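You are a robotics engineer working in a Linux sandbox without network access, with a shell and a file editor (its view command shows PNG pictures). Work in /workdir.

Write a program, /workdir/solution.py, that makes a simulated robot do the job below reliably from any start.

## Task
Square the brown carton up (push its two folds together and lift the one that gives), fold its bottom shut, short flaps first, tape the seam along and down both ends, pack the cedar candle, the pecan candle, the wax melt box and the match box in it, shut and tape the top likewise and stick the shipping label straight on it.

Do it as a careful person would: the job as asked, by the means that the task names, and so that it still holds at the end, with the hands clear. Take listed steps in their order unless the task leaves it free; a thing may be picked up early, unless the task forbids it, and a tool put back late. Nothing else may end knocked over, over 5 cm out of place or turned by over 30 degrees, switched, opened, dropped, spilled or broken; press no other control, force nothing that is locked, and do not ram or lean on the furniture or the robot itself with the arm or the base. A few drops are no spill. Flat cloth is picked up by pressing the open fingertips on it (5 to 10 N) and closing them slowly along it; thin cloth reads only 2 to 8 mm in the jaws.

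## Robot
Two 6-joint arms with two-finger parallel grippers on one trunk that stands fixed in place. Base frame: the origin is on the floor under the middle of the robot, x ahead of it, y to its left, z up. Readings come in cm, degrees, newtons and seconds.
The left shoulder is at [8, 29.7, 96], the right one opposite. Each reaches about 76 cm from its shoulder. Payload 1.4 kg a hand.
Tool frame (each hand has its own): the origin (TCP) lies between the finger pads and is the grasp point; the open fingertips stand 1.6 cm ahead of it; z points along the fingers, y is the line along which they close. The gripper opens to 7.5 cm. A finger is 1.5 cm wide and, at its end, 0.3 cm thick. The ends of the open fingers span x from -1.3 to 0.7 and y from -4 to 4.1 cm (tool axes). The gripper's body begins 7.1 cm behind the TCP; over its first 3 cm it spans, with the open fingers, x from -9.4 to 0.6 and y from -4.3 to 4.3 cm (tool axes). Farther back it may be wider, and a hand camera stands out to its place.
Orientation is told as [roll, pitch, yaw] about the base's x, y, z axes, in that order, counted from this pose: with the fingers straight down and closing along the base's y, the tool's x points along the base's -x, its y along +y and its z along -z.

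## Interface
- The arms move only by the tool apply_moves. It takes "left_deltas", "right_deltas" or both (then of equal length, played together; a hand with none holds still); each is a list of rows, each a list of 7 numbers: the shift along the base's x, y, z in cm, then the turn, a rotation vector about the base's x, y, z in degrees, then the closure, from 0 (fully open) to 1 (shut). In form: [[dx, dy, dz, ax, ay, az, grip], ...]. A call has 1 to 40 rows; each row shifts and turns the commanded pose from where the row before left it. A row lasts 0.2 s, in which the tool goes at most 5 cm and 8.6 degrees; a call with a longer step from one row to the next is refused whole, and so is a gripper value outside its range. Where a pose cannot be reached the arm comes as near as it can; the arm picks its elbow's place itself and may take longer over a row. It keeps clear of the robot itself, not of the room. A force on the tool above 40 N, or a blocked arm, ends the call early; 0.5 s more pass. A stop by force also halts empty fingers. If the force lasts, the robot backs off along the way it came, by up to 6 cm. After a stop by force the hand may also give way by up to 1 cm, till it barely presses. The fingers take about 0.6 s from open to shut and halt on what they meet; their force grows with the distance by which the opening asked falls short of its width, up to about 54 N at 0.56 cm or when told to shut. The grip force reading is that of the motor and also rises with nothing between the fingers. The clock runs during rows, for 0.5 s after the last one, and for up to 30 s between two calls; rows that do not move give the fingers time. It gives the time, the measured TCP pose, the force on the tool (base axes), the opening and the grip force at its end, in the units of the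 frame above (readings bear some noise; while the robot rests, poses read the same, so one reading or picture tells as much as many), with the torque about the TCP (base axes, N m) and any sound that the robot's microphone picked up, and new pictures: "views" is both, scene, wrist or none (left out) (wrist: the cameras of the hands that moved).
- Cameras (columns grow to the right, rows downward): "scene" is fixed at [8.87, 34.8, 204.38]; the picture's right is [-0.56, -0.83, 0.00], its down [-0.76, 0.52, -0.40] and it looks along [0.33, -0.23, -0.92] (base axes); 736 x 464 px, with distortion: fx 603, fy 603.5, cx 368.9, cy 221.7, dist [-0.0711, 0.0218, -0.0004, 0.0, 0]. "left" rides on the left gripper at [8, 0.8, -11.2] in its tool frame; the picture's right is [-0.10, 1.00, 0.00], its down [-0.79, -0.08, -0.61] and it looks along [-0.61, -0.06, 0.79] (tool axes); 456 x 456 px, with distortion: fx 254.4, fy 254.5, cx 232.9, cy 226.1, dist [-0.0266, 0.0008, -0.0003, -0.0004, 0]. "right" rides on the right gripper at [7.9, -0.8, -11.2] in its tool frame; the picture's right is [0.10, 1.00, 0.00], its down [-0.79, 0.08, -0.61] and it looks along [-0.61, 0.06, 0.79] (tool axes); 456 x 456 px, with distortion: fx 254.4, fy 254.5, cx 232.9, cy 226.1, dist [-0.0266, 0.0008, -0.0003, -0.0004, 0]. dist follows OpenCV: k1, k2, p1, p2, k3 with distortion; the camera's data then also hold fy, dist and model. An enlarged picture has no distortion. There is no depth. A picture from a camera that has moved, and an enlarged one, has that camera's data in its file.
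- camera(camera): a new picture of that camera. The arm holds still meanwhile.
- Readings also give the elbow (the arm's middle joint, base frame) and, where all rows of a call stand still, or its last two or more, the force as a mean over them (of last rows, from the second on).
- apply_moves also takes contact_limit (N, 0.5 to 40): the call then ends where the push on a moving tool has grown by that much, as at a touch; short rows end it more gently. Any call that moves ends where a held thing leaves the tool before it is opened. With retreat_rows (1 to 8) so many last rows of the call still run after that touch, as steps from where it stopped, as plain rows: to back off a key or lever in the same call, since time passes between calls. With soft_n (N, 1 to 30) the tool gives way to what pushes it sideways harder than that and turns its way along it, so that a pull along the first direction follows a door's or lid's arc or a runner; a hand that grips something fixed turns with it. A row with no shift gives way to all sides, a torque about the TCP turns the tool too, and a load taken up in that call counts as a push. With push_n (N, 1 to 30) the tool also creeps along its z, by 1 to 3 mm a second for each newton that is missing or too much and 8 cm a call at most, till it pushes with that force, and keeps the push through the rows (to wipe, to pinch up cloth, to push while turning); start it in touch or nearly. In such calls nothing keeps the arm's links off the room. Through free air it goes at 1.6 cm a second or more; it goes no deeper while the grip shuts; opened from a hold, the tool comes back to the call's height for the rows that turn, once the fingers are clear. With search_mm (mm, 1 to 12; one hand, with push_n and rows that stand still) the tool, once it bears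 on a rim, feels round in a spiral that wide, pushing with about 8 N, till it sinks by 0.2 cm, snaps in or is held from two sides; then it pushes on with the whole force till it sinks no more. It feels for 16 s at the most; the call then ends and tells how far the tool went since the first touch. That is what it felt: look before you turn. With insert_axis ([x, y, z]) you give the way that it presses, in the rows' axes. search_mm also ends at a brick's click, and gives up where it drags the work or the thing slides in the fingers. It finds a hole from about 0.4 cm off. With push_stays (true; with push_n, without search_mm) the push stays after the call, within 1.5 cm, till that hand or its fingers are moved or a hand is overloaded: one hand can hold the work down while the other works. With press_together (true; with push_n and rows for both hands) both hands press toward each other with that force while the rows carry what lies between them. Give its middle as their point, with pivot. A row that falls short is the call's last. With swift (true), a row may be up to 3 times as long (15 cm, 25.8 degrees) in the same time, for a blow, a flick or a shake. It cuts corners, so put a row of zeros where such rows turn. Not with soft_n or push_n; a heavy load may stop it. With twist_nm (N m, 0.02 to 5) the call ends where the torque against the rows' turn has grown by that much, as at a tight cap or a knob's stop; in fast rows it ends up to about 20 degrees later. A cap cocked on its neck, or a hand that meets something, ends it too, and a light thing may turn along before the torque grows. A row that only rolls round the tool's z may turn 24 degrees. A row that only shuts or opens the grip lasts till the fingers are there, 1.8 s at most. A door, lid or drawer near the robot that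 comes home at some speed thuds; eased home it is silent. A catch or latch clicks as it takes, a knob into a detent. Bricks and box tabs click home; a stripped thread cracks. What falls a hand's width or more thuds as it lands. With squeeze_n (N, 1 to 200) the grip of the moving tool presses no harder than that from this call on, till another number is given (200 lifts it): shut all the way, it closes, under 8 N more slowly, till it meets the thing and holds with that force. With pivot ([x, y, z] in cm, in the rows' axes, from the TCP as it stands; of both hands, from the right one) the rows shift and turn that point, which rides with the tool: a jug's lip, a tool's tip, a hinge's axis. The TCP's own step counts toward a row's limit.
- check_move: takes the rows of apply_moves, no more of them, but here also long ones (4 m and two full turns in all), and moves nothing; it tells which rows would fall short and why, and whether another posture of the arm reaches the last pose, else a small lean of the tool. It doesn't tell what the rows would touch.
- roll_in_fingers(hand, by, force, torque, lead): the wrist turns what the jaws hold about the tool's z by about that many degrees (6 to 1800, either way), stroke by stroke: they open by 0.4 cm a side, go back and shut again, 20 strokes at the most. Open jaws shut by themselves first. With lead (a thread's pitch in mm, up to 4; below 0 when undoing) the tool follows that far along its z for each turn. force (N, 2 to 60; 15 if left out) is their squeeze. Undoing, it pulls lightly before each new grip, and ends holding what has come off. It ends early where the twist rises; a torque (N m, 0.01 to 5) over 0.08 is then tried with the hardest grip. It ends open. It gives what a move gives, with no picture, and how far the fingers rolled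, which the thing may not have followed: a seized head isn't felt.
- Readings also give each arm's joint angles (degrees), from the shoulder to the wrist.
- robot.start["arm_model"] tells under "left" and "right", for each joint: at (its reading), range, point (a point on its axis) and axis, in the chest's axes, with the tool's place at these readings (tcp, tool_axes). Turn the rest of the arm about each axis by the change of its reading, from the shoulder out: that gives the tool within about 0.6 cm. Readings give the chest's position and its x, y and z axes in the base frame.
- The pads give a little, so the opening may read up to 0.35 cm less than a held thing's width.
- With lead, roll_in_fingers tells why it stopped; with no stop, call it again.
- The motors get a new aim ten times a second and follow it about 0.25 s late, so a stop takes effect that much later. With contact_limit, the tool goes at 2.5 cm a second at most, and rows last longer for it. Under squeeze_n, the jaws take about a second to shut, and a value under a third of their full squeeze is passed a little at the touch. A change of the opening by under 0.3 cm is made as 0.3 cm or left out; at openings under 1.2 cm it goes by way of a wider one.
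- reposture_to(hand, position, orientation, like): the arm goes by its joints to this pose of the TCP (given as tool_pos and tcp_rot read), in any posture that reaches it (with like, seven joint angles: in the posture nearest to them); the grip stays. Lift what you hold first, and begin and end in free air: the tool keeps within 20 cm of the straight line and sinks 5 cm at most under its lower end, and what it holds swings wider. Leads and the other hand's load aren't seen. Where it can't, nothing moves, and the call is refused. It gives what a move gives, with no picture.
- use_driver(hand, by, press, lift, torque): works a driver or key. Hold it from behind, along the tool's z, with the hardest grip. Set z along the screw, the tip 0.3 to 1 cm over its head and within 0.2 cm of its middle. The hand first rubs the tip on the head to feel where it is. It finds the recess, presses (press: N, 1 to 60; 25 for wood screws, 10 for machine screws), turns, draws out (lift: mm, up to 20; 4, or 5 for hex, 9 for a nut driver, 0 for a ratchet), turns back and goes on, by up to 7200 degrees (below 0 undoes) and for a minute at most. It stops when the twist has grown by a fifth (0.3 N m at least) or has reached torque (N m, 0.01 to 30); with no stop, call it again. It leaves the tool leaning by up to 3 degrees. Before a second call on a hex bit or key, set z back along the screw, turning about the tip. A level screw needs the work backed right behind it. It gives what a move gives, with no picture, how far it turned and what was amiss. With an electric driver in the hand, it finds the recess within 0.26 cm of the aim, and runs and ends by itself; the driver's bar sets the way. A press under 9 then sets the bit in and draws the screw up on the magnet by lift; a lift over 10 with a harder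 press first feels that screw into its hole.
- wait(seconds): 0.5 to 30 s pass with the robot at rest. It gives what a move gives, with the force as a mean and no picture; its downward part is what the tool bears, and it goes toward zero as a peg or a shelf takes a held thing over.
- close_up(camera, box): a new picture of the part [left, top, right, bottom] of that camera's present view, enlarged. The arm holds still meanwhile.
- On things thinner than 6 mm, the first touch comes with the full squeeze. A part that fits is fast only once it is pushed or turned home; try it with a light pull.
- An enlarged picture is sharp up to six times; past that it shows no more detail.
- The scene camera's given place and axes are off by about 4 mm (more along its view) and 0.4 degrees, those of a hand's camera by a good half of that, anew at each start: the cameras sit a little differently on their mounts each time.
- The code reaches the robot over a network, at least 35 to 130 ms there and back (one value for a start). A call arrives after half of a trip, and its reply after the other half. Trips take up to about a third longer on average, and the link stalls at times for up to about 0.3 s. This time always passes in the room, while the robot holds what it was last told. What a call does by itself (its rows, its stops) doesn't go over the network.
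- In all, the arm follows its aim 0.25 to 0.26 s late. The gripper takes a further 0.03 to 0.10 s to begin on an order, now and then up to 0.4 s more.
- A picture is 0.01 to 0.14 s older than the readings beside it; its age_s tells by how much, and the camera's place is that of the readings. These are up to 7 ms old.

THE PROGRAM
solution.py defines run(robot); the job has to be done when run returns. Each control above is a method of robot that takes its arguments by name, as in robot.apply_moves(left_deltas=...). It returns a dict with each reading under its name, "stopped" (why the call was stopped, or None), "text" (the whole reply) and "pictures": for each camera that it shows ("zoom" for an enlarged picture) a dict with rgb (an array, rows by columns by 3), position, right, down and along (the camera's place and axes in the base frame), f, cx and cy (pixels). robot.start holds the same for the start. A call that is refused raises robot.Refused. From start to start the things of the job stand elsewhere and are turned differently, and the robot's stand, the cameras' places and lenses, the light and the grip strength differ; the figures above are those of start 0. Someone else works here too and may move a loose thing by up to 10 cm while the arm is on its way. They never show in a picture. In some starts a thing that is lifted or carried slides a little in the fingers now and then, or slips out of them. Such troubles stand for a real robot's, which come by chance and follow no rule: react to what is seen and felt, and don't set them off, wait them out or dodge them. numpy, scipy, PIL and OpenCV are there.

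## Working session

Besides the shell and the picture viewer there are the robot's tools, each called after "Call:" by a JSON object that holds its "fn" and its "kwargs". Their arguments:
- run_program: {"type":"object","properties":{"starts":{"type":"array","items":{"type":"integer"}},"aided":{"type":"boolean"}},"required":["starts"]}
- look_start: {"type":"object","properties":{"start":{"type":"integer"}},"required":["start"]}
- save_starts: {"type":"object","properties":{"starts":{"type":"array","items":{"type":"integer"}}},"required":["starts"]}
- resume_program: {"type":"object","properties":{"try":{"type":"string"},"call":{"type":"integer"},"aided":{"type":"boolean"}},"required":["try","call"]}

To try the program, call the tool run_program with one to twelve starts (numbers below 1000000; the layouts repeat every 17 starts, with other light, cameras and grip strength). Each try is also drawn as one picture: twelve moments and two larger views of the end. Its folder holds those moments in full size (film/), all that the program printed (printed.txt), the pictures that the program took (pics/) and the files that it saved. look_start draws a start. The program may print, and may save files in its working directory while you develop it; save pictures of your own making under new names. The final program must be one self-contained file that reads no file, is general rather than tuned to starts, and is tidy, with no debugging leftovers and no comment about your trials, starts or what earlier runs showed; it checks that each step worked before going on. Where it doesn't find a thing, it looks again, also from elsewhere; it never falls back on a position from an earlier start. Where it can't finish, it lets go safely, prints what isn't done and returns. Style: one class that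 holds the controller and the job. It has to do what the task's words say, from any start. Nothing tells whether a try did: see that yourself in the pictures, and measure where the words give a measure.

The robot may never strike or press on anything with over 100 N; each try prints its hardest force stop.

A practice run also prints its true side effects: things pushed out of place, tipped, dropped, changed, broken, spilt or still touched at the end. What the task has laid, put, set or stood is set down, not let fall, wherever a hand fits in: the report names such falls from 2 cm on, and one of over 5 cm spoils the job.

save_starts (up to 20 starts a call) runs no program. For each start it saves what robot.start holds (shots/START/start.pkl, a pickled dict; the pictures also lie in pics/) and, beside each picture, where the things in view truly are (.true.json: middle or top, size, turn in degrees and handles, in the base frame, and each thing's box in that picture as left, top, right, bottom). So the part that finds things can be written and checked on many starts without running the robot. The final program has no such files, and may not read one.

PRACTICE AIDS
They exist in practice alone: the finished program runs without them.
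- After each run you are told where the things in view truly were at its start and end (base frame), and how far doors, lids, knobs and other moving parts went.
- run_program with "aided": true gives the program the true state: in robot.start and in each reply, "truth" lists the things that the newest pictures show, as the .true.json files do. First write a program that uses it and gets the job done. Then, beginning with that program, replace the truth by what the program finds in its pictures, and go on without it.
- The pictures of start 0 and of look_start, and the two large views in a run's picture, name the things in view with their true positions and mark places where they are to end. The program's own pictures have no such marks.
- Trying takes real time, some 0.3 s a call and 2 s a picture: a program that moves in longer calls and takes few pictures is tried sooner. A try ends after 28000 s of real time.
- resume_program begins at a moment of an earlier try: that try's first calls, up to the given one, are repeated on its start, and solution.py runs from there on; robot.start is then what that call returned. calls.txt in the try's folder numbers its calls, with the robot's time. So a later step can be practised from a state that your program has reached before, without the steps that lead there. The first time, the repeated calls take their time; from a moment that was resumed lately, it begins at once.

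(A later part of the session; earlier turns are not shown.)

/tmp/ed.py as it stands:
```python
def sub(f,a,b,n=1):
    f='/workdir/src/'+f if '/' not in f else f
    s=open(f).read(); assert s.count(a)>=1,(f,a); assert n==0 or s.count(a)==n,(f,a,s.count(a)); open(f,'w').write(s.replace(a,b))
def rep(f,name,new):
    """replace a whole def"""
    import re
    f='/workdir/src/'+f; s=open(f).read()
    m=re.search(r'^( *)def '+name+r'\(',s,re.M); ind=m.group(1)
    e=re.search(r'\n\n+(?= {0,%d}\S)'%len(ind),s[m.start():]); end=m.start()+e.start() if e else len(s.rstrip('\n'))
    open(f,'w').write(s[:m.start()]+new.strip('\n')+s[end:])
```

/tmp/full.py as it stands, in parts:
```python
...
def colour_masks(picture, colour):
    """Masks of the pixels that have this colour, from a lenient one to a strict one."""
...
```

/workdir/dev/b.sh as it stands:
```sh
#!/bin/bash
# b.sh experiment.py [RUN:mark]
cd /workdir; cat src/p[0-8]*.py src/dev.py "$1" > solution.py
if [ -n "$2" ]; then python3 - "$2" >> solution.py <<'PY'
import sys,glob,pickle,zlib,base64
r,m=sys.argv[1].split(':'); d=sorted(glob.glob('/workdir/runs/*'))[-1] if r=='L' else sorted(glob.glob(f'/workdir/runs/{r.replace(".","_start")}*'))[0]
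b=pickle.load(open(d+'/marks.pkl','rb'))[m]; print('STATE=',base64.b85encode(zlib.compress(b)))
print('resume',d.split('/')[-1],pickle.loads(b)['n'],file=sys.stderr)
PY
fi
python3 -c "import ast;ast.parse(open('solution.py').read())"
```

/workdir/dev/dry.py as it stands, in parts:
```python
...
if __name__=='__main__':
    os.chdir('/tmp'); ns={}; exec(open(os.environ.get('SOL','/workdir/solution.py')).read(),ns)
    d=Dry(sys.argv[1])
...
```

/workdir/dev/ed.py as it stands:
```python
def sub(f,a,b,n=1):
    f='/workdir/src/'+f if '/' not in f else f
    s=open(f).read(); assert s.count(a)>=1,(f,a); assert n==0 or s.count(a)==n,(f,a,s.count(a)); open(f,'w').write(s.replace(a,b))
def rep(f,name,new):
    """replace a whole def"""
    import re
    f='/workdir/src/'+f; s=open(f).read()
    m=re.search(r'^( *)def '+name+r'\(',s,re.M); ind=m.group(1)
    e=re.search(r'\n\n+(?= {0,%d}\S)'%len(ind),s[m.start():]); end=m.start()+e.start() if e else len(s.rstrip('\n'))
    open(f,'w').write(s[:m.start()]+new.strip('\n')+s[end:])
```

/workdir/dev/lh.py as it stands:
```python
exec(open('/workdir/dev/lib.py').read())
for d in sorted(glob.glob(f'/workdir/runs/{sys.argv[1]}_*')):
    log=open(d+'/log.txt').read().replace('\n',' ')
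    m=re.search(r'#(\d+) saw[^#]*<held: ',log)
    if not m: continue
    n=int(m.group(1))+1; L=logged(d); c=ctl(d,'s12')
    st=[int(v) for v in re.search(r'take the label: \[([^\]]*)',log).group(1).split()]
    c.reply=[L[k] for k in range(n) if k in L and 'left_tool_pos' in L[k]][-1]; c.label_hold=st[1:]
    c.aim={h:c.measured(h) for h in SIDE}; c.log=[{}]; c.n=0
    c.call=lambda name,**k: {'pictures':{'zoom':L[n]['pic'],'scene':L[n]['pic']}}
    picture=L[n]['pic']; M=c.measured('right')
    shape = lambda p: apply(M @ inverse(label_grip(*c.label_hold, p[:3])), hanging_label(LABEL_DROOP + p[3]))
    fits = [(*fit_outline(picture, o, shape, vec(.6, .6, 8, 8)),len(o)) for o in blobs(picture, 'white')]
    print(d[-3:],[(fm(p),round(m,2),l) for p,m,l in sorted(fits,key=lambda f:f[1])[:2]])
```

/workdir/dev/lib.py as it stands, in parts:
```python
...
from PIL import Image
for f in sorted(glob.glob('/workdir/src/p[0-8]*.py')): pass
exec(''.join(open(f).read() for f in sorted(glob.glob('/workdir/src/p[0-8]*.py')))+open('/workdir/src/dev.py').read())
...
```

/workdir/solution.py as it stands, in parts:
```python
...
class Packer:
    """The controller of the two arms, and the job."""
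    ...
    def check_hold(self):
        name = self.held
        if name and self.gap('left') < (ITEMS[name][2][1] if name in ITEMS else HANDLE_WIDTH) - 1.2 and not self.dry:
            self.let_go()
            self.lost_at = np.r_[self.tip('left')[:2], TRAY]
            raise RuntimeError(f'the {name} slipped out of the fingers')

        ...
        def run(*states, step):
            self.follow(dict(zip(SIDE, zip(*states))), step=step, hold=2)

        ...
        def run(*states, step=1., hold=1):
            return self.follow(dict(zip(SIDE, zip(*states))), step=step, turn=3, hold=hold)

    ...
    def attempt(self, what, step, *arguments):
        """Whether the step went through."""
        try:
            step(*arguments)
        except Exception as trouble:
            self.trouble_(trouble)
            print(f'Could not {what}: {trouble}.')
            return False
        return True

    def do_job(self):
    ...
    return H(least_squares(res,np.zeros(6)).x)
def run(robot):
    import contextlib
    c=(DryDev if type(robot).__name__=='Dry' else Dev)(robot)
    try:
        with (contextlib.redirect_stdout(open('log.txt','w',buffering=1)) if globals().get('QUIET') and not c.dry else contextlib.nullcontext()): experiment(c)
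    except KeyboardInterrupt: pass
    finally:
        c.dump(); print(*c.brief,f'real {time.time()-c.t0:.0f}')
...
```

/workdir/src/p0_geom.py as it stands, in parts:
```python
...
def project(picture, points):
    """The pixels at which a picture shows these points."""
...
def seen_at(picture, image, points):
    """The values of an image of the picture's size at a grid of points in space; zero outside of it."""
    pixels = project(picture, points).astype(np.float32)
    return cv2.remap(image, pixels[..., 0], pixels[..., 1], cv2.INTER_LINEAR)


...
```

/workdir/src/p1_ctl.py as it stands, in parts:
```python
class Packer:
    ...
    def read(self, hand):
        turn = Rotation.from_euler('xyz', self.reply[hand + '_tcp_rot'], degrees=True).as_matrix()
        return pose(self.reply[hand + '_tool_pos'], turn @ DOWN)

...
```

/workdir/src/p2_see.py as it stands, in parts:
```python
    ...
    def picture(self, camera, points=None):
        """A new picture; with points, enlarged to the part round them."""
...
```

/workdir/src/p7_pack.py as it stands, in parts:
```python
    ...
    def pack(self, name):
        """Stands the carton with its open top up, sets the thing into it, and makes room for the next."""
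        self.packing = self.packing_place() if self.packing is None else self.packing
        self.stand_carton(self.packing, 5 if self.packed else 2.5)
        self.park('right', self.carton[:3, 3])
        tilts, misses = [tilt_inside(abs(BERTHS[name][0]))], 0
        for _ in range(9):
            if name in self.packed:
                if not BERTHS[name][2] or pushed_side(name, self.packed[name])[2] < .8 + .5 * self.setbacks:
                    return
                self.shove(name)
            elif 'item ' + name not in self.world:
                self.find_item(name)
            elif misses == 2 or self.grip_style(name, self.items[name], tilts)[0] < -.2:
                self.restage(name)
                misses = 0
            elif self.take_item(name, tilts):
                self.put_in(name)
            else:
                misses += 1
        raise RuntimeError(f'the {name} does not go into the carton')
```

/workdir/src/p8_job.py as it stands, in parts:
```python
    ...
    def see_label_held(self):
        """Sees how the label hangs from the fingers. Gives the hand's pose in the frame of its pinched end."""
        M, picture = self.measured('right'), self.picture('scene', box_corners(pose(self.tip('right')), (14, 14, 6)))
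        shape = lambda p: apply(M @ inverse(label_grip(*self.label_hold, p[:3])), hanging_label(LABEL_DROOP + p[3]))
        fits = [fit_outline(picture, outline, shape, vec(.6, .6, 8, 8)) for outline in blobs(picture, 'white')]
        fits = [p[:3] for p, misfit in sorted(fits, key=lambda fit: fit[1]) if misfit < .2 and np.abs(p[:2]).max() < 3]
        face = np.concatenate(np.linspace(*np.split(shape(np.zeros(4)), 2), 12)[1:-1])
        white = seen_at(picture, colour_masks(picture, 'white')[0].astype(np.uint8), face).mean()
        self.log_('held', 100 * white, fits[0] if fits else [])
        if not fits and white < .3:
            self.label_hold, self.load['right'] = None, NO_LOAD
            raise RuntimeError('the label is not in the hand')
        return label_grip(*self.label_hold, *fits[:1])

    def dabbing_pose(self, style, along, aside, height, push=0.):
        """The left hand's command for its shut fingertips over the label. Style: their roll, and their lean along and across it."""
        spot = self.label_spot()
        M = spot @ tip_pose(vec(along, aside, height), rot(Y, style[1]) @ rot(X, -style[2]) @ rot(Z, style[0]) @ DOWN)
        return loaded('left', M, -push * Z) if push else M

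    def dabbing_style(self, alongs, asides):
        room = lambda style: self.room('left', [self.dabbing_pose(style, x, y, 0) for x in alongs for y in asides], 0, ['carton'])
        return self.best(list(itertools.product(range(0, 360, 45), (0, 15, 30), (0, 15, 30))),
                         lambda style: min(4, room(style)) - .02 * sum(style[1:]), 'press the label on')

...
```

```bash
cd /workdir; python3 - <<'E'
exec(open('dev/ed.py').read())
sub('p7_pack.py',"tilts)[0] < -.2:","tilts)[0] < .25 - .5 * self.setbacks:")
s=open('dev/lh.py').read()
s=s.replace("    print(d[-3:],","    face = np.concatenate(np.linspace(*np.split(shape(np.zeros(4)), 2), 12)[1:-1])\n    mask=colour_masks(picture, 'white')[0].astype(np.uint8); white = seen_at(picture, mask, face).mean()\n    im=picture['rgb'].copy(); im[mask>0]=im[mask>0]//2+np.uint8([0,100,0])\n    for p in project(picture,face): cv2.circle(im,tuple(int(v) for v in p),2,(255,0,0),-1)\n    ims.append(cv2.resize(im,(280,240)))\n    print(d[-3:],round(white,2),")
s=s.replace("for d in sorted","ims=[]\nfor d in sorted")+"\nsave(*ims,cols=4)\n"
open('dev/lh.py','w').write(s)
E
OMP_NUM_THREADS=1 python3 dev/lh.py 085
```

```text
144 0.9 [('[-0.2 0.2 0.6 0.3]', np.float64(0.03), 18), ('[-0.2 0.2 0.7 0.7]', np.float64(0.03), 20)]
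145 0.83 [('[-0.1 -0.2 1.5 2.1]', np.float64(0.05), 20), ('[-0.1 -0.2 1.5 2.6]', np.float64(0.08), 19)]
146 0.93 [('[-0.1 0.3 0.8 -0.5]', np.float64(0.03), 22), ('[-0.1 0.3 0.7 -0.6]', np.float64(0.03), 23)]
147 0.85 [('[0.1 0.3 0.6 2.0]', np.float64(0.12), 17), ('[0.1 0.3 0.5 1.9]', np.float64(0.13), 17)]
148 0.91 [('[-0.1 -0.1 1.2 -0.3]', np.float64(0.03), 22), ('[-0.1 -0.1 1.2 -0.3]', np.float64(0.03), 22)]
149 0.88 [('[0.4 -0.1 0.4 0.3]', np.float64(0.04), 23), ('[0.4 0.0 0.4 0.2]', np.float64(0.04), 19)]
150 0.89 [('[10.8 23.6 54.6 64.0]', np.float64(0.27), 13), ('[10.7 23.7 55.0 64.2]', np.float64(0.27), 14)]
151 0.91 [('[-0.1 -0.1 -0.6 0.1]', np.float64(0.02), 15), ('[-0.1 -0.1 -0.6 0.1]', np.float64(0.02), 15)]
152 0.94 [('[0.2 0.1 0.9 -1.4]', np.float64(0.04), 22), ('[0.2 0.2 0.9 -1.1]', np.float64(0.04), 22)]
154 0.86 [('[0.0 0.1 2.2 2.0]', np.float64(0.15), 21), ('[-0.1 0.1 2.1 2.0]', np.float64(0.15), 21)]
155 0.88 [('[0.3 0.1 0.5 0.9]', np.float64(0.04), 20), ('[0.3 0.1 0.5 0.9]', np.float64(0.04), 20)]
157 0.91 [('[-0.1 0.3 0.2 -0.5]', np.float64(0.03), 20), ('[-0.1 0.2 0.1 -0.9]', np.float64(0.03), 21)]
```

View /workdir/dev/o.png

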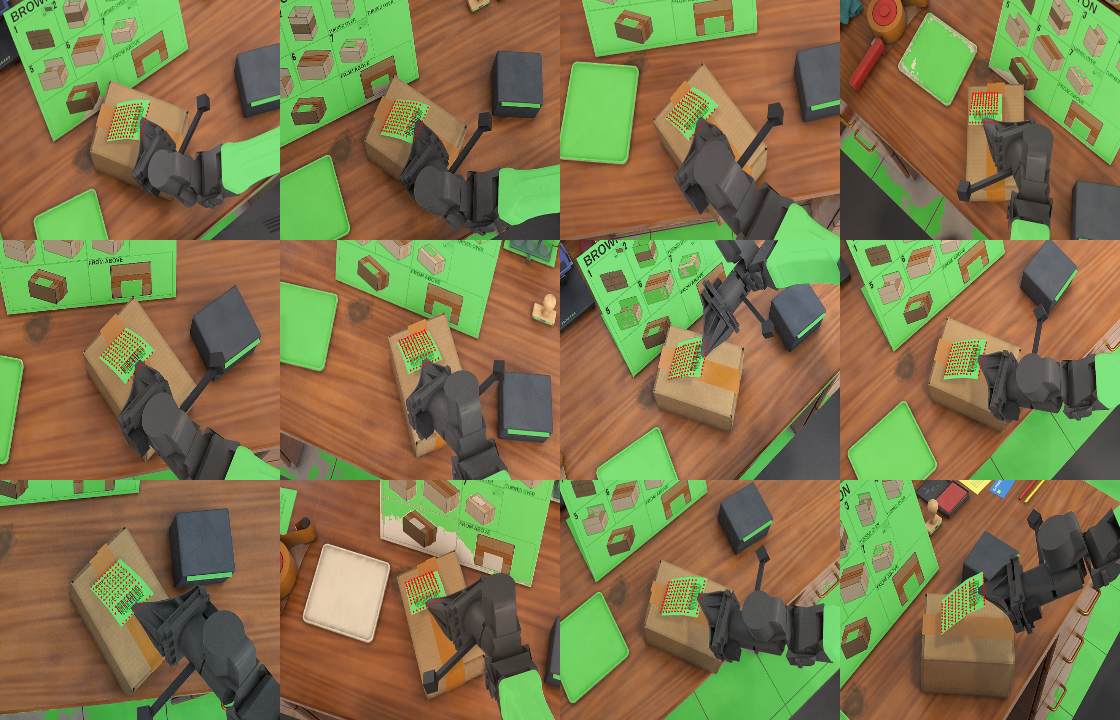

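```bash
cd /workdir; pkill -f dall.sh; pkill xargs; pkill -f dry.py; python3 - <<'E'
exec(open('dev/ed.py').read())
sub('p8_job.py',"white < .3:","white < .5:")
sub('p8_job.py',"""        room = lambda style: self.room('left', [self.dabbing_pose(style, x, y, 0) for x in alongs for y in asides], 0, ['carton'])
""","""        places = list(itertools.product(alongs, asides, (0, 3)))
        room = lambda style: self.room('left', [self.dabbing_pose(style, *place) for place in places], 0, ['carton'])
""")
E
dev/b.sh dev/full.py; rm /tmp/d*.txt; (dev/dall.sh 10 12 2 3 0 1 4 5 6 7 8 9 11 13 14 15 16 > /dev/null 2>&1 &) ; cat src/p3_open.py | sed -n 20,226p
```

```text
    def opening_place(self, flat):
        """Where the carton has room to be bent over, and to be taken up after it has slid to the right meanwhile."""
        def room(frame):
            clear = min(self.clear_of(plate_points(carton_plates(lying(frame, a), angle=a))) for a in (70, OVERBEND))
            hands = [self.room(hand, [self.fold_pose(hand, frame, angle, 0, 26 - 4 * SIDE[hand]) for angle in (90, 125)], 0,
                               ('arm', 'table', 'carton')) for hand in SIDE]
            beside = self.clear_of(apply(frame, vec((0, -LENGTH / 2 - 4, 5))))
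            return min(2, clear, *hands) + .25 * min(beside - 6, 0) - .03 * np.linalg.norm(frame[:2, 3] - (middle, 0))
        middle = np.clip(44, self.edge + 11, self.bench[0] + 3)
        frames = [pose((middle + x, self.bench[1] + y, TABLE), rot(Z, yaw)) for x in (-3, 0, 3)
                  for y in (-5, -3, -1, 1, 4) for yaw in (-6, heading(flat[:, 0]) / 2)]
        return self.best(frames, room, 'open the carton')

    def fold_stances(self, flat):
        """How much room the hands have to meet the folds, where along them, and how far each leans outward and sideways."""
        def room(hand, along, stance):
            entry = self.fold_pose(hand, flat, 0, along, *stance, ENTRY_GAP)
            awkward = np.abs(vec(along, *stance) - (0, 10, FOLD_LEANS[hand][0])) @ (.03, .015, .03)
            return min(.6, self.room(hand, [shifted(entry, 6 * Z), entry], 0, ('arm', 'table', 'carton'))) - awkward

        def best(along):
            found = {hand: max((room(hand, along, stance), stance) for stance in itertools.product((0, 10, 20, 30), FOLD_LEANS[hand]))
                     for hand in SIDE}
            return min(min(found.values())[0], clear), along, {hand: stance for hand, (_, stance) in found.items()}

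        pushed = lying(flat @ pose(-2 * ENTRY_GAP * Y), FLAT)
        clear = box_gap(np.insert(plate_points(carton_plates(pushed, angle=FLAT)), 3, 0, axis=1), self.world['feeder'])
        return max(map(best, (-3, 0, 3)))

    def slide_flat(self):
        """Presses on the flat carton with both hands, and slides it to where they have more room at its folds."""
        def room(frame):
            K = lying(frame, FLAT)
            clear = self.clear_of(plate_points(carton_plates(K, angle=FLAT)))
            return min(self.fold_stances(frame)[0] if clear > 0 else clear - 2, K[0, 3] - self.edge - 8) - .01 * apart(frame, flat)

        def pressing(frame, rise=0., force=np.zeros(3)):
            return [loaded(hand, tip_pose(apply(frame, (0, 9 * side - WIDTH / 2, 2 * CARD + rise)), leaning(0, 20, -12 * side)), force)
                    for hand, side in SIDE.items()]

        def run(*states, step):
            self.follow(dict(zip(SIDE, zip(*states))), step=step, hold=2)

        for _ in self.till_still(hands=SIDE, bent=.2):
            for hand, M in zip(SIDE, pressing(lying_frame(self.carton, self.angle), 4 + WIDTH * sin(self.angle))):
                self.travel(hand, M, gap=0)
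        flat = lying_frame(self.carton, self.angle)
        goal = self.best([pose(self.bench + (x, y, 0), rot(Z, yaw)) @ pose(WIDTH / 2 * Y) for x in (-6, -3, 0) for y in (-1, 1, 3, 5)
                          for yaw in (-8, 0, 8)], room, 'reach the folds')
        self.place_carton(lying(goal, FLAT), angle=FLAT)
        force = 2.5 * unit(self.carton[:3, 3] - lying(flat, FLAT)[:3, 3]) - 6 * Z
        run(pressing(flat), pressing(flat, 0, -6 * Z), step=.45)
        self.note_('pressed')
        run(pressing(flat, 0, force), pressing(goal, 0, force), step=.7)
        self.note_('slid')
        run(pressing(goal), pressing(goal, 5), step=1)
        self.see_lying()

    def meet_folds(self, higher):
        """Feels for the table beside each fold, raises the right fingertips, and pushes the carton against them.

        Higher: how far above the crease they are to meet it.
        """
        at = lambda hand, standoff=ENTRY_GAP: self.fold_pose(hand, flat, 0, along, *stances[hand], standoff)
        if self.angle < 5:
            self.place_carton(lying(lying_frame(self.carton, self.angle), FLAT), angle=FLAT)
        for _ in self.till_still(hands=SIDE, bent=.2):
            flat = lying_frame(self.carton, self.angle)
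            room, along, stances = self.fold_stances(flat)
            self.log_('stances', [along, *stances['left'], *stances['right']], room)
            if room < -1:
                raise RuntimeError('no room to reach the folds')
            for hand in SIDE:
                self.travel(hand, shifted(at(hand), 7 * Z), gap=0)
        flat = lying_frame(self.carton, self.angle)
        across, lean = flat[:3, 1], stances['right'][1]
        self.follow({hand: [shifted(at(hand), 3 * Z)] for hand in SIDE}, step=1.5)
        places = {hand: shifted(at(hand), self.lag(hand) * (1, 1, 0)) for hand in SIDE}
        self.follow({hand: [shifted(M, 3 * Z), shifted(M, -1.2 * Z)] for hand, M in places.items()}, step=.45, hold=2)
        floor = {hand: np.clip(self.tip(hand)[2] - TABLE, -1.2, 1.2) for hand in SIDE}
        height = WIDTH * sin(self.angle) + CARD + higher - .6 * sin(max(lean, 0))
        self.move('right', shifted(places['right'], (floor['right'] + .3) * Z), step=.5)
        for _ in range(8):
            missing = TABLE + floor['right'] + height - self.tip('right')[2]
            if abs(missing) < .08:
                break
            self.move('right', shifted(self.aim['right'], .7 * missing * Z), step=.3)
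        self.log_('raised', missing * 100, list(floor.values()))
        shift = (self.tip('right') - apply(at('right', 0), FINGERTIP)) @ across - WIDTH * (1 - cos(self.angle))
        flat = shifted(flat, shift * across)
        stand = shifted(at('left', 0), floor['left'] * Z)
        self.move('left', loaded('left', stand, -2 * across - 2 * Z), loaded('left', stand, -7 * across - 3 * Z), step=.5, hold=2)
        if (slack := self.span() - LENGTH - WIDTH * cos(self.angle)) > .4:
            self.move('right', loaded('right', shifted(self.aim['right'], min(slack, 2) * across), 3 * across), step=.4, hold=2)
            flat = shifted(flat, min(slack, 2) * across)
        self.log_('met', [100 * (self.tip(h)[2] - TABLE - floor[h]) for h in SIDE], self.span())
        return flat, along, floor, stances

    def span(self):
        return np.linalg.norm(self.tip('left') - self.tip('right'))

    def raise_walls(self, higher):
        """Pushes the folds together, lifts the right one, and takes the walls past upright."""
        flat, along, floor, stances = self.meet_folds(higher)
        goal = self.opening_place(flat)

        def pushing(angle, push, slid=0., lift=0., drag=0., leant=1., rock=0.):
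            frame = blend(flat, goal, slid)
            outward = {'left': np.interp(slid, [0, 1], [stances['left'][0], 22]),
                       'right': np.interp(angle, [15, 75], [stances['right'][0], 30])}
            left, right = (shifted(blend(self.fold_pose(hand, frame, angle, along, *stances[hand]),
                                         self.fold_pose(hand, frame, angle, along, outward[hand]), leant), floor[hand] * Z) for hand in SIDE)
            right = shifted(turned(right, apply(right, FINGERTIP), frame[:3, 0], rock), lift * Z)
            force = push * unit(apply(left, FINGERTIP) - apply(right, FINGERTIP))
            extra = drag * unit(goal[:3, 3] - flat[:3, 3]) - np.interp(angle, [75, 90], [1 if drag else 6, 0]) * Z
            return loaded('left', left, extra - force * (1, 1, 0)), loaded('right', right, force)

        def run(*states, step=1., hold=1):
            return self.follow(dict(zip(SIDE, zip(*states))), step=step, turn=3, hold=hold)

        def opens():
            run(pushing(FLAT, 7, lift=.6, leant=0), pushing(FLAT, 7, lift=3, leant=.3), pushing(FLAT, 8, lift=4), step=.6)
            for push, lift, rocks in ((15, 4, [0]), (20, 3, [0]), (24, 3, [0, -12, 6])):
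                pushes = [pushing(FLAT, push, lift=lift, rock=rock) for rock in rocks]
                if not (self.gripped(35.5, 1.6) and run(*pushes, step=.6, hold=2) and self.gripped(34.5, 2.5)):
                    break
                run(pushing(30, 14), pushing(45, 10), step=.7)
                self.log_('45', push, [self.span(), self.tip('right')[2] - TABLE])
                if self.gripped(32, 2.1) and self.tip('right')[2] > TABLE + 7:
                    return True
            return False

        if (self.gripped(LENGTH + WIDTH + .3, 1.2) and opens()
                and run(pushing(60, 7.5), pushing(75, 6), pushing(95, 5)) and self.gripped(24.5, 3)
                and run(pushing(95, 5, .05, drag=2), pushing(95, 5, 1, drag=2)) and self.gripped(24, 3.5)):
            run(pushing(110, 5, 1), pushing(124, 5, 1), hold=3)
            self.note_(124, self.span())
            run(pushing(110, 2, 1), pushing(95, 1, 1), pushing(80, 0, 1), step=1.5)
            self.place_carton(lying(goal, 80), angle=80)
        elif self.gripped(35.5, 1.4):
            run(pushing(FLAT, 6, lift=.5, leant=0), pushing(FLAT, 2, lift=.5, leant=0))
        else:
            self.follow({hand: [self.measured(hand)] for hand in SIDE}, step=1)
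        aside = flat[:3, 1] * (.7 if self.span() > 28 else 3.5)
        self.follow({hand: [shifted(self.measured(hand) if self.span() > 28 else self.aim[hand], SIDE[hand] * aside * far + rise * Z)
                            for far, rise in ((1, .7), (1.6, 7))] for hand in SIDE})

    def see_lying(self):
        """Finds the carton lying on its front wall, at whatever angle its walls stand."""
        flat, found = lying_frame(self.carton, self.angle), []
        for angle in (self.angle, FLAT, 30, 60, 85):
            self.place_carton(lying(flat, angle), angle=angle)
            found.append((self.look_at_carton(doubt=12 if found else 4, bent=8), self.carton, self.angle))
            if found[0][0] > GOOD_FIT + .12:
                return
            for hand in SIDE:
                self.park(hand, flat[:3, 3])
        match, K, angle = max(found, key=lambda sight: sight[0])
        self.place_carton(K, angle=angle)
        if match < POOR_FIT:
            raise RuntimeError('the carton is lost from sight')

    def gripped(self, span, slack):
        """Whether the two hands' fingertips are so far apart."""
        return abs(self.span() - span) < slack

    def bend_over(self, farthest):
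        """Presses on top of the lying carton and takes it over to the farthest angle."""
        angle, flat = self.angle, lying_frame(self.carton, self.angle)
        way, across = np.sign(farthest - angle), flat[:3, 1]

        def on_top(at, press, push=0., lift=0.):
            point = apply(flat, (0, 4 - LENGTH / 2 - WIDTH * cos(at), WIDTH * sin(at) + 2 * CARD + lift))
            return loaded('right', tip_pose(point, leaning(heading(flat[:, 0]), 22, 0)), way * push * across - press * Z)

        self.park('left', flat[:3, 3])
        self.travel('right', on_top(angle, 0, lift=4), gap=2)
        self.move('right', on_top(angle, 4, 1), step=1)
        self.move('right', *(on_top(at, np.interp(past, [-15, 0, 30, 60], [6, 9, 8, 6]), np.interp(past, [-15, 10, 40], [2.5, 3, 0]))
                             for at in np.linspace(angle, farthest, 8)[1:] for past in [way * (at - 90)]), step=1, hold=3)
        self.note_('bent')
        self.move('right', *(on_top(90 + part * (farthest - 90), 3 * part) for part in (.75, .5, .25, .1)),
                  on_top(90, 0, lift=4), step=1)
        self.place_carton(lying(flat, 88), angle=88)

    def square_up(self):
        """Opens the flat carton, and bends it so far over that it springs back square."""
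        for higher in (.12, .12, .25, 0):
            for enough in (.1, -.3):
                if self.angle < 50 and self.fold_stances(lying_frame(self.carton, self.angle))[0] < enough:
                    self.slide_flat()
            if self.angle < 50:
                self.raise_walls(higher)
                self.see_lying()
        if self.angle < 50:
            raise RuntimeError('the carton does not open')
        farthest = 124
        for _ in range(4):
            if abs(self.angle - 90) < 2.5:
                return
            farthest = min(farthest + 1.5 * (90 - self.angle), 155) if self.angle < 90 else 72 - 1.5 * (self.angle - 90)
            self.bend_over(farthest)
            if self.look_at_carton(doubt=3, bent=6) < GOOD_FIT:
                self.see_lying()
        if abs(self.angle - 90) > 6:
            raise RuntimeError('the carton does not stay square')
```

```bash
cd /workdir; cat > dev/final.py <<'E'
"""builds the final solution.py (or the file given) without the development hooks"""
import ast,glob,re,sys
s=''.join(open(f).read() for f in sorted(glob.glob('/workdir/src/p[0-8]*.py')))
HOOKS={'note_','log_','seen_','tight_','rep','irep','inside','mark','done_','trouble_','skip_'}
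ishook=lambda n: isinstance(n,ast.Call) and isinstance(n.func,ast.Attribute) and n.func.attr in HOOKS and getattr(n.func.value,'id','')=='self'
def dead(n):
    return (isinstance(n,ast.Expr) and ishook(n.value)) or (isinstance(n,ast.If) and not n.orelse and (ishook(n.test) or all(map(dead,n.body))))
drop=set()
for n in ast.walk(ast.parse(s)):
    if dead(n): drop|=set(range(n.lineno,n.end_lineno+1))
s=''.join(l for k,l in enumerate(s.splitlines(True),1) if k not in drop)
s=re.sub(r'if \((.*)\) and not self\.dry:',r'if \1:',s).replace(' and not self.dry','')
s=s.rstrip('\n')+'\n\n\ndef run(robot):\n    Packer(robot).do_job()\n'
left=[l for l in s.splitlines() if re.search(r'self\.(dry|pics|%s)\b'%'|'.join(HOOKS),l)]
assert not left,left
ast.parse(s); open(sys.argv[1] if len(sys.argv)>1 else '/workdir/solution.py','w').write(s); print(len(s.splitlines()),'lines')
E
python3 dev/final.py /tmp/final.py; python3 -m pyflakes /tmp/final.py 2>&1 | head; cat src/p4_turn.py
```

```text
python3.13: No module named pyflakes
    # ---- turning the carton

    def pinch_pose(self, hand, K, hold, lean, swing, standoff=0.):
        """The pose of a shut hand that meets a wall with one corner of its fingertips, on the x axis of the hold."""
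        side, axle = SIDE[hand], K @ hold
        R = rot(Z, heading(axle[:, 0]) - 90) @ rot(Y, -swing) @ rot(X, -side * lean) @ DOWN @ rot(Z, -side * PINCH_ROLL)
        return tip_pose(apply(axle, side * (pinch_span(hold) / 2 + standoff) * X), R) @ pose(-.5 * X)

    def pinch_path(self, hand, way, hold, style):
        """The hand's poses along the carton's way. Style: its lean off the wall, its swing at first and at last."""
        lean, first, last = style
        return [self.pinch_pose(hand, K, hold, lean, swing) for K, swing in zip(way, np.linspace(first, last, len(way)))]

    def pinch_style(self, hand, way, hold):
        """The most room that the hand has along the carton's way, and the style that gives it."""
        styles = np.array([(lean, first, first + more) for lean in (32, 40, 50) for first in range(-45, 76, 15) for more in (-30, 0, 30)])
        ends = lambda style: [self.pinch_pose(hand, K, hold, style[0], swing, 3.3) for K, swing in zip(way[[0, -1]], style[1:])]
        paths = [[first, *self.pinch_path(hand, way, hold, style), last] for style in styles for first, last in [ends(style)]]
        room = np.minimum(self.rooms(hand, paths, 0, ['carton'], give=5)[0], 2)
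        score = room - .022 * np.abs(styles[:, 1] - styles[:, 2]) - np.abs(styles - (40, 15, 15)) @ (.02, .002, .002)
        return room[score.argmax()], styles[score.argmax()]

    def way_to(self, goal, count=12):
        return carry_path(self.carton, goal, plate_corners(carton_plates(np.eye(4), self.folds)), count)

    def carry_plan(self, goal):
        """The room that the hands have to carry the carton to the goal, the hold for it, and each hand's style."""
        way, plans = self.way_to(goal, 5), []
        for hold in carton_holds(self.carton, goal):
            rooms, styles = zip(*(self.pinch_style(hand, way, hold) for hand in SIDE))
            plans.append((min(rooms), hold, dict(zip(SIDE, styles))))
            if min(rooms) > ENOUGH_ROOM:
                break
        return max(plans, key=lambda plan: plan[0])

    def carry(self, goal):
        """Takes the carton between two fingertips, on which it can turn, and sets it down at the goal."""
        off = lambda hand, K, end, standoff: self.pinch_pose(hand, K, hold, style[hand][0], style[hand][end], standoff)
        for _ in self.till_still():
            room, hold, style = self.carry_plan(goal)
            self.log_('hold', hold, room)
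            self.log_('pinch', list(style.values()), [])
            if room < -1.5:
                raise RuntimeError('no room to hold the carton')
            for hand in SIDE:
                self.travel(hand, off(hand, self.carton, 1, 3.3), gap=0)
        K, end = self.carton, 1
        way, axle = self.way_to(goal), (K @ hold)[:3, 0]
        lags = dict.fromkeys(SIDE, np.zeros(3))
        for standoff, share in (1.7, 1), (1, .7):
            self.follow({hand: [shifted(off(hand, K, 1, standoff), lags[hand])] for hand in SIDE}, step=.8)
            offs = {hand: apply(off(hand, K, 1, standoff), FINGERTIP) - self.tip(hand) for hand in SIDE}
            lags = {hand: lags[hand] + share * (offs[hand] - (share < 1) * axle * (offs[hand] @ axle)) for hand in SIDE}
        paths = {hand: [loaded(hand, shifted(M, lags[hand]), -SIDE[hand] * PINCH * (at @ hold)[:3, 0])
                        for at, M in zip(way, self.pinch_path(hand, way, hold, style[hand]))] for hand in SIDE}
        self.follow({hand: [shifted(off(hand, K, 1, -.2), lags[hand]), paths[hand][0]] for hand in SIDE}, step=.8, hold=2)
        self.log_('skew', [], 10 * (self.tip('left') - self.tip('right')) @ (K @ hold)[:3, 1])
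        self.note_('held', self.span())
        if (self.gripped(pinch_span(hold), 1.4) and self.follow({hand: path[1:4] for hand, path in paths.items()}, step=1, turn=3)
                and self.gripped(pinch_span(hold), 2)):
            for part in (slice(4, 7), slice(7, 10), slice(10, 12)):
                self.follow({hand: path[part] for hand, path in paths.items()}, step=1, turn=3, hold=1)
                self.note_(part.stop)
            self.follow({hand: [shifted(path[-1], -.4 * Z)] for hand, path in paths.items()}, step=.5, hold=2)
            self.note_('down')
            K, end = goal, 2
        self.follow({hand: [off(hand, K, end, 3.8)] for hand in SIDE}, step=.8)
        self.place_carton(K)

    def flap_grips(self, hand, goal):
        """For several places on each upright flap: the room that the hand has to take the carton by it to the goal, the wall,
        the hand's poses and the arm's balls on the way."""
        K, angle = self.carton, self.angle
        stages = (K, angle, -2), (K, angle, 3), (blend(K, goal, .5), (angle + 90) / 2, 3), (goal, 90, 3), (goal, 90, -2)
        leans, rolls = np.array(list(itertools.product(range(-50, 51, 10), (0, 180)))).T
        for wall, along in itertools.product(WALLS, (-.3, 0, .3)):
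            places = [at @ flap_frame(wall, round(K[2, 2]), 0, bent) @ pose((along * WALLS[wall], 0, FLAP - depth))
                      for at, bent, depth in stages]
            paths = np.array([places @ tip_pose(0, rot(Y, lean) @ DOWN @ rot(Z, roll)) for lean, roll in zip(leans, rolls)])
            room, balls = self.rooms(hand, paths, 5, ['carton'])
            room = np.minimum(room, self.rooms(hand, paths[:, :2], 5, ['carton ' + wall])[0]).clip(max=2) - .015 * np.abs(leans)
            yield room.max(), wall, paths[room.argmax()], balls[room.argmax()]

    def draw_square(self, goal):
        """Takes the standing carton by two of its upright flaps, draws it square, and slides it to the goal."""
        def room(pair):
            rooms, walls, paths, balls = zip(*pair)
            return min(*rooms, arm_gap(*balls).min() - 3) - 5 * (walls[0] == walls[1]) + .05 * (np.linalg.norm((paths[0] - paths[1])[1, :3, 3]) - 20)

        for _ in self.till_still(bent=3):
            pair = self.best(list(itertools.product(*(self.flap_grips(hand, goal) for hand in SIDE))), room, 'draw the carton square')
            paths = {hand: path for hand, (_, _, path, _) in zip(SIDE, pair)}
            for hand in SIDE:
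                self.travel(hand, paths[hand][0], gap=5)
        stages = lambda *numbers: {hand: path[list(numbers)] for hand, path in paths.items()}
        self.follow(stages(1), step=1)
        self.follow({}, dict.fromkeys(SIDE, 0), hold=6, squeeze_n=SQUEEZE)
        self.note_('gripped')
        self.follow(stages(2, 3), step=.8, turn=2, hold=2)
        self.note_('drawn')
        self.follow({}, dict.fromkeys(SIDE, 4), hold=3)
        self.follow(stages(4), step=1.2)
        self.place_carton(goal, angle=90)

    def see_tumbled(self, before):
        """Finds the carton where it is thought to be, or else near there or where it was before, turned and tumbled."""
        expected, angle, found = self.carton, self.angle, []
        if self.look_at_carton(doubt=4, bent=4) > GOOD_FIT:
            return
        self.place_carton(expected, angle=angle)
        self.clear_hands()
        ways_up = list(dict.fromkeys([quarters(expected), quarters(before), 0, 1, 2, 3]))
        for way_up, yaw, K in itertools.product(ways_up, (0, 60, -60), (expected, before)):
            guess = turned(K, K[:3, 3], Z, yaw) @ spun(90 * (way_up - quarters(K)), 0)
            self.place_carton(standing(guess, self.folds, angle), angle=angle)
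            found.append((self.look_at_carton(doubt=10, bent=8) - .05 * ways_up.index(way_up), self.carton, self.angle))
            if found[-1][0] > GOOD_FIT + .07:
                break
        match, K, seen = max(found, key=lambda sight: sight[0])
        self.place_carton(K if match > POOR_FIT else expected, angle=seen if match > POOR_FIT else angle)
        if match <= POOR_FIT:
            raise RuntimeError('the carton is lost from sight')

    def next_turn(self, goal):
        """Where to set the carton down after a quarter turn toward the goal; or first, where it lies too cramped for that."""
        K, steps = self.carton, [goal]
        near = lambda M: [standing(shifted(M, (x, y, 0)), self.folds) for x in (0, 2, -2, 4, -4) for y in (0, 3, -3)]
        yawed = lambda M, yaw: turned(M, M[:3, 3], Z, yaw - heading(M[:, 0]))
        toward = lambda yaw, most: heading(K[:, 0]) + np.clip(wrap(yaw - heading(K[:, 0])), -most, most)

        def roomiest(places):
            found = []
            for M in sorted(places, key=lambda M: -min(self.carton_room(M), 2))[:6]:
                found.append((min(self.carton_room(M), self.carry_plan(M)[0]), M))
                if found[-1][0] > ENOUGH_ROOM:
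                    break
            return max(found, key=lambda place: place[0])

        if (quarters(goal) - quarters(K)) % 2 == 0:
            steps = [M for turn in (90, -90) for M in near(blend(K @ spun(180, 0), goal, .5) @ spun(turn, 0))]
        elif not self.folds:
            steps = near(yawed(shifted(goal, 2 * X), toward(heading(goal[:, 0]), 20)))
        room, step = roomiest(steps)
        if room < ENOUGH_ROOM:
            more, aside = roomiest(near(yawed(pose(step[:3, 3], K[:3, :3]), toward(75, 35))))
            if more > room + .2 and apart(K, aside) > 3:
                return aside
        return step

    def stand_carton(self, goal, slack):
        """Brings the carton to within the slack of this pose: a quarter turn at a time, and by sliding it."""
        for moves in range(9):
            if quarters(self.carton) == 1 and not self.folds and abs(self.angle - 90) > 7:
                self.square_up()
            K, askew = self.carton, not self.folds and abs(self.angle - 90) > 4 + moves
            if quarters(K) != quarters(goal):
                self.carry(self.next_turn(goal))
            elif askew or apart(K, goal) > max(slack, min(1 + moves, 3)):
                (self.carry if self.folds else self.draw_square)(blend(K, goal, 1 / steps_between(K, goal, 30, 50)))
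            else:
                return
            self.see_tumbled(K)
        raise RuntimeError('the carton does not come to stand in its place')

    def carton_room(self, K, folds=None):
        """How much room the carton has at this pose, from the things round it and from the table's edge."""
        points = plate_points(carton_plates(K, self.folds if folds is None else folds))
        return min(self.clear_of(points), points[:, 0].min() - self.edge + (4 if quarters(K) == 2 else 6))Traceback (most recent call last):
  File "/workdir/dev/final.py", line 15, in <module>
    assert not left,left
           ^^^^^^^^
AssertionError: ["            self.log_('', [], [share, off[1]]) if share < 1 or abs(off[1]) > 1 else None"]
```

```bash
cd /workdir; cat src/p6_gun.py
```

```text
    # ---- handling the tape gun

    def place_gun(self, H):
        self.gun = H
        self.world['gun head'] = (H @ pose((8.5, 1.7, 0)), vec(9.3, 6.3, GUN_HEIGHT))
        self.world['gun handle'] = (H @ pose((-6.5, 0, 0)), vec(6.5, 1.3, 1.5))

    def hold_gun(self, grip):
        """Notes that the left hand has this pose in the gun's frame."""
        self.held, self.grip = 'tape gun', grip
        self.weight['left'] = (GUN_WEIGHT, apply(inverse(grip), GUN_CENTRE))
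        self.load['left'] = moved_balls(inverse(grip), GUN_BALLS)

    def see_grip(self):
        """Sees how the gun sits in the fingers."""
        M, grip = self.measured('left'), self.grip
        H, quality = self.fit_gun([self.picture('left')], lambda p: M @ nudge(p, np.zeros(3)) @ inverse(grip), (.6, .1, .4, 1, 10, 1))
        self.log_('grip', rotvec((inverse(grip) @ inverse(H) @ M)[:3, :3]), quality * 10)
        if quality > .5:
            self.hold_gun(inverse(H) @ M)

    def find_gun(self):
        """Looks for the gun where the hand lost it, where it lay, and all over the bench."""
        self.park('left', self.gun[:3, 3])
        if not self.see_gun(self.picture('scene')):
            places = [place for place in (self.lost_at, self.gun[:3, 3], self.bench + 50 * Y, self.bench + 20 * Y) if place is not None]
            self.seek('left', self.see_gun, places, 'tape gun', 42)

    def take_gun(self, grip):
        before = self.gun
        self.travel('left', backed(before @ grip, 12), gap=4.5)
        if not self.see_gun(self.picture('left')):
            self.find_gun()
            self.travel('left', backed(self.gun @ grip, 12), gap=4.5)
        if steps_between(before, self.gun, 3, 15) > 1:
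            raise RuntimeError('the tape gun has been moved')
        at = self.gun @ grip
        self.gun_home = self.gun if self.gun_home is None else self.gun_home
        self.move('left', backed(at, 4), step=1.5)
        self.move('left', shifted(at, self.lag('left')), step=1.5)
        self.move('left', gap=0, hold=3, squeeze_n=200)
        if not self.holds('left', HANDLE_WIDTH):
            self.move('left', backed(at, 9), gap=5.5, step=1)
            raise RuntimeError('the tape gun is not in the hand')
        del self.world['gun head'], self.world['gun handle']
        self.hold_gun(grip)
        self.move('left', shifted(at, 7 * Z), step=1.2)

    def fetch_gun(self, grip, other):
        """Takes the gun with this grip; where it lies wrong for that, first lays it right with the other one."""
        if 'gun head' not in self.world:
            self.find_gun()
        if self.gun_room(self.gun, grip) < min(0, self.gun_room(self.gun, other)):
            rest = self.gun_rest()
            self.take_gun(other)
            self.lay_gun(rest)
        self.take_gun(grip)

    def lay_gun(self, H):
        self.travel('left', shifted(H @ self.grip, 7 * Z))
        self.see_grip()
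        at = H @ self.grip
        self.move('left', shifted(at, 2 * Z), step=1.5)
        at = shifted(at, self.lag('left') * (1, 1, 0))
        self.move('left', at, step=.7)
        self.let_go()
        self.move('left', at, step=.7)
        self.move('left', gap=4.5, hold=3)
        self.move('left', backed(at, 9))
        self.place_gun(H)

    def gun_room(self, H, grip):
        """How much room the gun has when it lies there, and the hand that takes it with this grip."""
        return min(self.clear_of(moved_balls(H, GUN_BALLS), ('table', 'gun')),
                   self.room('left', [backed(H @ grip, 9), H @ grip, shifted(H @ grip, 7 * Z)], 4.5, ('arm', 'gun', 'table')))

    def gun_rest(self):
        """A place near the table's edge where the gun lies so that either grip reaches it."""
        room = lambda H: min(2, self.gun_room(H, CARRY_GRIP), self.gun_room(H, WORK_GRIP)) + .02 * (H[0, 3] - self.edge)
        home = self.gun if self.gun_home is None else self.gun_home
        return self.best([pose((self.edge + x, home[1, 3] + aside, TABLE + GUN_HEIGHT), rot(Z, yaw)) for x in (2, 4, 7, 10)
                          for aside in (0, 2, 4, 6, 8) for yaw in (-15, -22, -29, -36, -43)], room, 'lay the gun down')

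    # ---- taping

    def roller_pose(self, seam, along, height, lean, forward=0., down=0.):
        """The left hand's command that has the gun's roller at this place by the seam, pushing along it and down."""
        H = gun_on(seam, along, height, lean)
        return loaded('left', H @ self.grip, forward * seam[:3, 0] - down * Z, apply(H, ROLLER))

    def holding(self, seam, astride):
        """The right hand's poses above the flaps and pressing on them, astride the seam or beside it, clear of the gun."""
        if astride:
            styles = [((along, 0), rot(Y, -lean) @ DOWN @ rot(Z, roll)) for along in (-5, -6.5) for lean in (30, 20, 40) for roll in (0, 180)]
        else:
            styles = [((along, -5.5), rot(Z, off) @ rot(Y, -lean) @ DOWN @ rot(Z, roll)) for along in (-3, -5, -7)
                      for lean in (40, 50, 58) for off in (30, 45, 60) for roll in (45, 90)]
        paths = np.array([[seam @ tip_pose(vec(*place, height), R) for height in (7.5 if astride else 3, 0)] for place, R in styles])
        room, balls = self.rooms('right', paths, 3 * astride, ['carton'], give=8)
        guns = [gun_on(seam, *point[:3]) @ self.grip for point in (ONTO_THE_TOP if astride else UP_THE_WALL) + DOWN_THE_WALL]
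        for q in solve_joints('left', densified(guns, 4, 30))[0]:
            bare = arm_gap(balls[:, 1, -len(LINK_GUARD):], arm_balls('left', q, hand_balls('left', 2)))
            room = np.minimum(room, np.minimum(bare - 5.5, arm_gap(balls[:, 1], self.balls('left', q))))
        self.log_('hold', np.minimum(room, 2).argmax(), room.max())
        if room.max() < -.5:
            raise RuntimeError('no room to hold the flaps down')
        return paths[np.minimum(room, 2).argmax()]

    def hold_flaps(self, end, astride):
        """Presses the long flaps shut with the right hand, and the carton onto the table."""
        for _ in self.till_still():
            above, down = self.holding(seam_frame(self.carton, end), astride)
            self.travel('right', above, gap=7.5 * astride)
        above, down = self.holding(seam_frame(self.carton, end), astride)
        self.move('right', above, step=1)
        down = shifted(down, self.lag('right') * (.7, .7, 0))
        for height, gap, push in ((3, 7.5, 5), (1.5, 5, 14), (0, 3, 18)) if astride else ((0, 0, 4), (0, 0, 18)):
            self.move('right', loaded('right', shifted(down, height * Z), -push * Z), gap=gap, step=.6)
        self.place_carton(self.carton, {(wall, end): 90 for wall in LONG_WALLS})

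    def taping_room(self, K, end):
        """How much room the left arm and the gun have on their way round the seam."""
        gun = np.vstack([hand_balls('left', HANDLE_WIDTH), moved_balls(inverse(WORK_GRIP), GUN_BALLS)])
        way = np.array([gun_on(seam_frame(K, end), *point[:3]) @ WORK_GRIP for point in UP_THE_WALL + DOWN_THE_WALL + CUT])
        q, margin = self.joints('left', way, 5)
        balls = arm_balls('left', q, gun)
        return min(margin.min() / 5, *(box_gap(balls, box).min() for name, box in self.world.items() if not name.startswith(('carton', 'gun'))))

    def work_place(self, end):
        """Where the carton stands, with this end up, so that the hands can fold and tape it."""
        folds = {(wall, -1): 90 * (end > 0) for wall in WALLS}

        def room(K):
            pinching = [self.rooms(hand, [[self.pinch_pose(hand, K, pose(2 * end * Z), 32, swing, 2)] for swing in (0, 20, 40, 55)], 0,
                                   ('table', 'carton'), give=5)[0].max() for hand in SIDE]
            return (min(3, self.carton_room(K, folds), self.taping_room(K, end), *pinching)
                    - .04 * np.linalg.norm(K[:2, 3] - (45, 0)) - .06 * heading(K[:, 0]) + 2)
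        return self.best([standing(pose((x, y, 0), rot(Z, yaw) @ np.diag([1., end, end])), folds) for x in range(39, 52, 2)
                          for y in range(-10, 11, 3) for yaw in (36, 41, 46)], room, 'work on the carton')

    def roller_at(self, seam):
        return apply(inverse(seam) @ self.measured('left') @ inverse(self.grip), ROLLER)

    def roll(self, seam, way):
        """Rolls on from the first point of the way, leading the soft arm by what it trails and easing off where it sticks.

        False if the tape is heard to snap between the way's two ends.
        """
        places = np.array([(along, 0, height) for along, height, *_ in way])
        push = unit(vec(way[0][3], 0, -way[0][4]))
        seam = seam @ pose(.7 * push * np.clip((self.roller_at(seam) - places[0]) @ push, -1.5, 1.5))
        lead, aside, unbroken = .6, 0., True
        for point, place, onward in zip(way[1:], places[1:], unit(np.diff(places, axis=0))):
            for share in (1, 1, .5, 0, -.7):
                at = self.roller_pose(seam @ pose(lead * onward + aside * Y), *point[:3], *share * vec(*point[3:]))
                self.move('left', at, step=.6, turn=3, hold=0)
                unbroken &= point not in way[2:-1] or 'snap' not in (self.reply.get('heard') or '')
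                off = place - self.roller_at(seam)
                lead, aside = np.clip(lead + .7 * off @ onward, .3, 3), np.clip(aside + .5 * off[1], -1.5, 1.5)
                if off @ onward < .5:
                    break
            self.log_('', [], [share, off[1]]) if share < 1 or abs(off[1]) > 1 else None
        return unbroken

    def lay_strip(self, end, whole):
        """Rolls a strip of tape to the far end of the seam and down the wall, from the near wall or from the middle, and cuts it.

        False if it was heard to snap on the way.
        """
        away, near, touch, *way = (UP_THE_WALL if whole else ONTO_THE_TOP) + DOWN_THE_WALL
        self.hold_flaps(end, not whole)
        before, angle = self.carton, self.angle
        if self.look_at_carton() < POOR_FIT:
            self.place_carton(before, angle=angle)
        if self.taping_room(self.carton, end) < -1:
            raise RuntimeError('the carton has moved out of the gun\'s reach')
        seam = seam_frame(self.carton, end)
        self.travel('left', self.roller_pose(seam, *away))
        self.see_grip()
        self.move('left', self.roller_pose(seam, *near), step=1)
        self.rep('near', seam)
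        led = shifted(seam, np.clip(near[1] - self.roller_at(seam)[2], -1.5, 1.5) * Z)
        self.move('left', *(self.roller_pose(led, *point) for point in (near, touch, way[0])), step=.5, hold=3)
        self.rep('touch', seam)
        unbroken = self.roll(seam, way)
        for point in CUT:
            self.move('left', self.roller_pose(seam, *point), step=.5, turn=3, hold=0)
            self.rep(fm(point[:3], 0), seam)
        self.move('right', self.measured('right'), shifted(self.measured('right'), 3 * Z), step=.7)
        self.note_('let go', hs=['right'])
        return unbroken

    def tape_lies(self, end, whole):
        """Whether pictures show tape along the far half of the seam, or along all of it and down the near wall."""
        self.park('right', self.carton[:3, 3])
        self.carton_moved()
        seam, xs = seam_frame(self.carton, end), np.arange(-10 if whole else 5, 10, .5)
        picture = self.picture('scene', box_corners(seam, (14, 10, 1)))
        if shown(picture, grid(seam, xs, vec(-1, 1))).mean() < .7:
            self.look_over('right', seam[:3, 3], 24)
            picture = self.picture('right')
        share = tape_share(picture, seam, xs)
        self.log_('tape', [], share)
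        if not whole or share < .8:
            return share > .8
        wall = seam @ pose((-LENGTH / 2 - CARD, 0, 0)) @ spun(-90, 1)
        poses = np.concatenate([self.lookouts('right', wall[:3, 3], distance, .3)[0] for distance in (22, 25, 28, 31)])
        self.travel('right', poses[np.argmin(poses[:, :3, :3] @ SIGHT @ wall[:3, 2])])
        share = tape_share(self.picture('right'), wall, np.arange(-3.5, -.9, .5))
        self.log_('wall', [], share)
        return share > .8

    def tape_shut(self, end):
        """Tacks the long flaps down with a short strip, and lays one along the whole seam and down both walls."""
        for whole in (False, False, True, True):
            if (end, whole) in self.strips:
                continue
            if whole and (end, False) not in self.strips:
                break
            if not self.held:
                self.stand_carton(self.work_place(end), 1 if self.setbacks or self.taping_room(self.carton, end) < -.7 else 2.5)
                self.park('right', self.carton[:3, 3])
                self.fetch_gun(WORK_GRIP, CARRY_GRIP)
            if (self.lay_strip(end, whole) or self.setbacks > 1) and self.tape_lies(end, whole):
                self.strips.add((end, whole))
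        if (end, True) not in self.strips:
            raise RuntimeError('the tape does not lie on the seam')
        if self.held:
            self.lay_gun(self.gun)

    def put_gun_back(self):
        if self.gun_home is not None and ('gun head' not in self.world or steps_between(self.gun, self.gun_home, 2.5, 12) > 1):
            self.fetch_gun(*sorted((WORK_GRIP, CARRY_GRIP), key=lambda grip: -self.gun_room(self.gun_home, grip)))
            self.lay_gun(self.gun_home)
        self.clear_hands()
```

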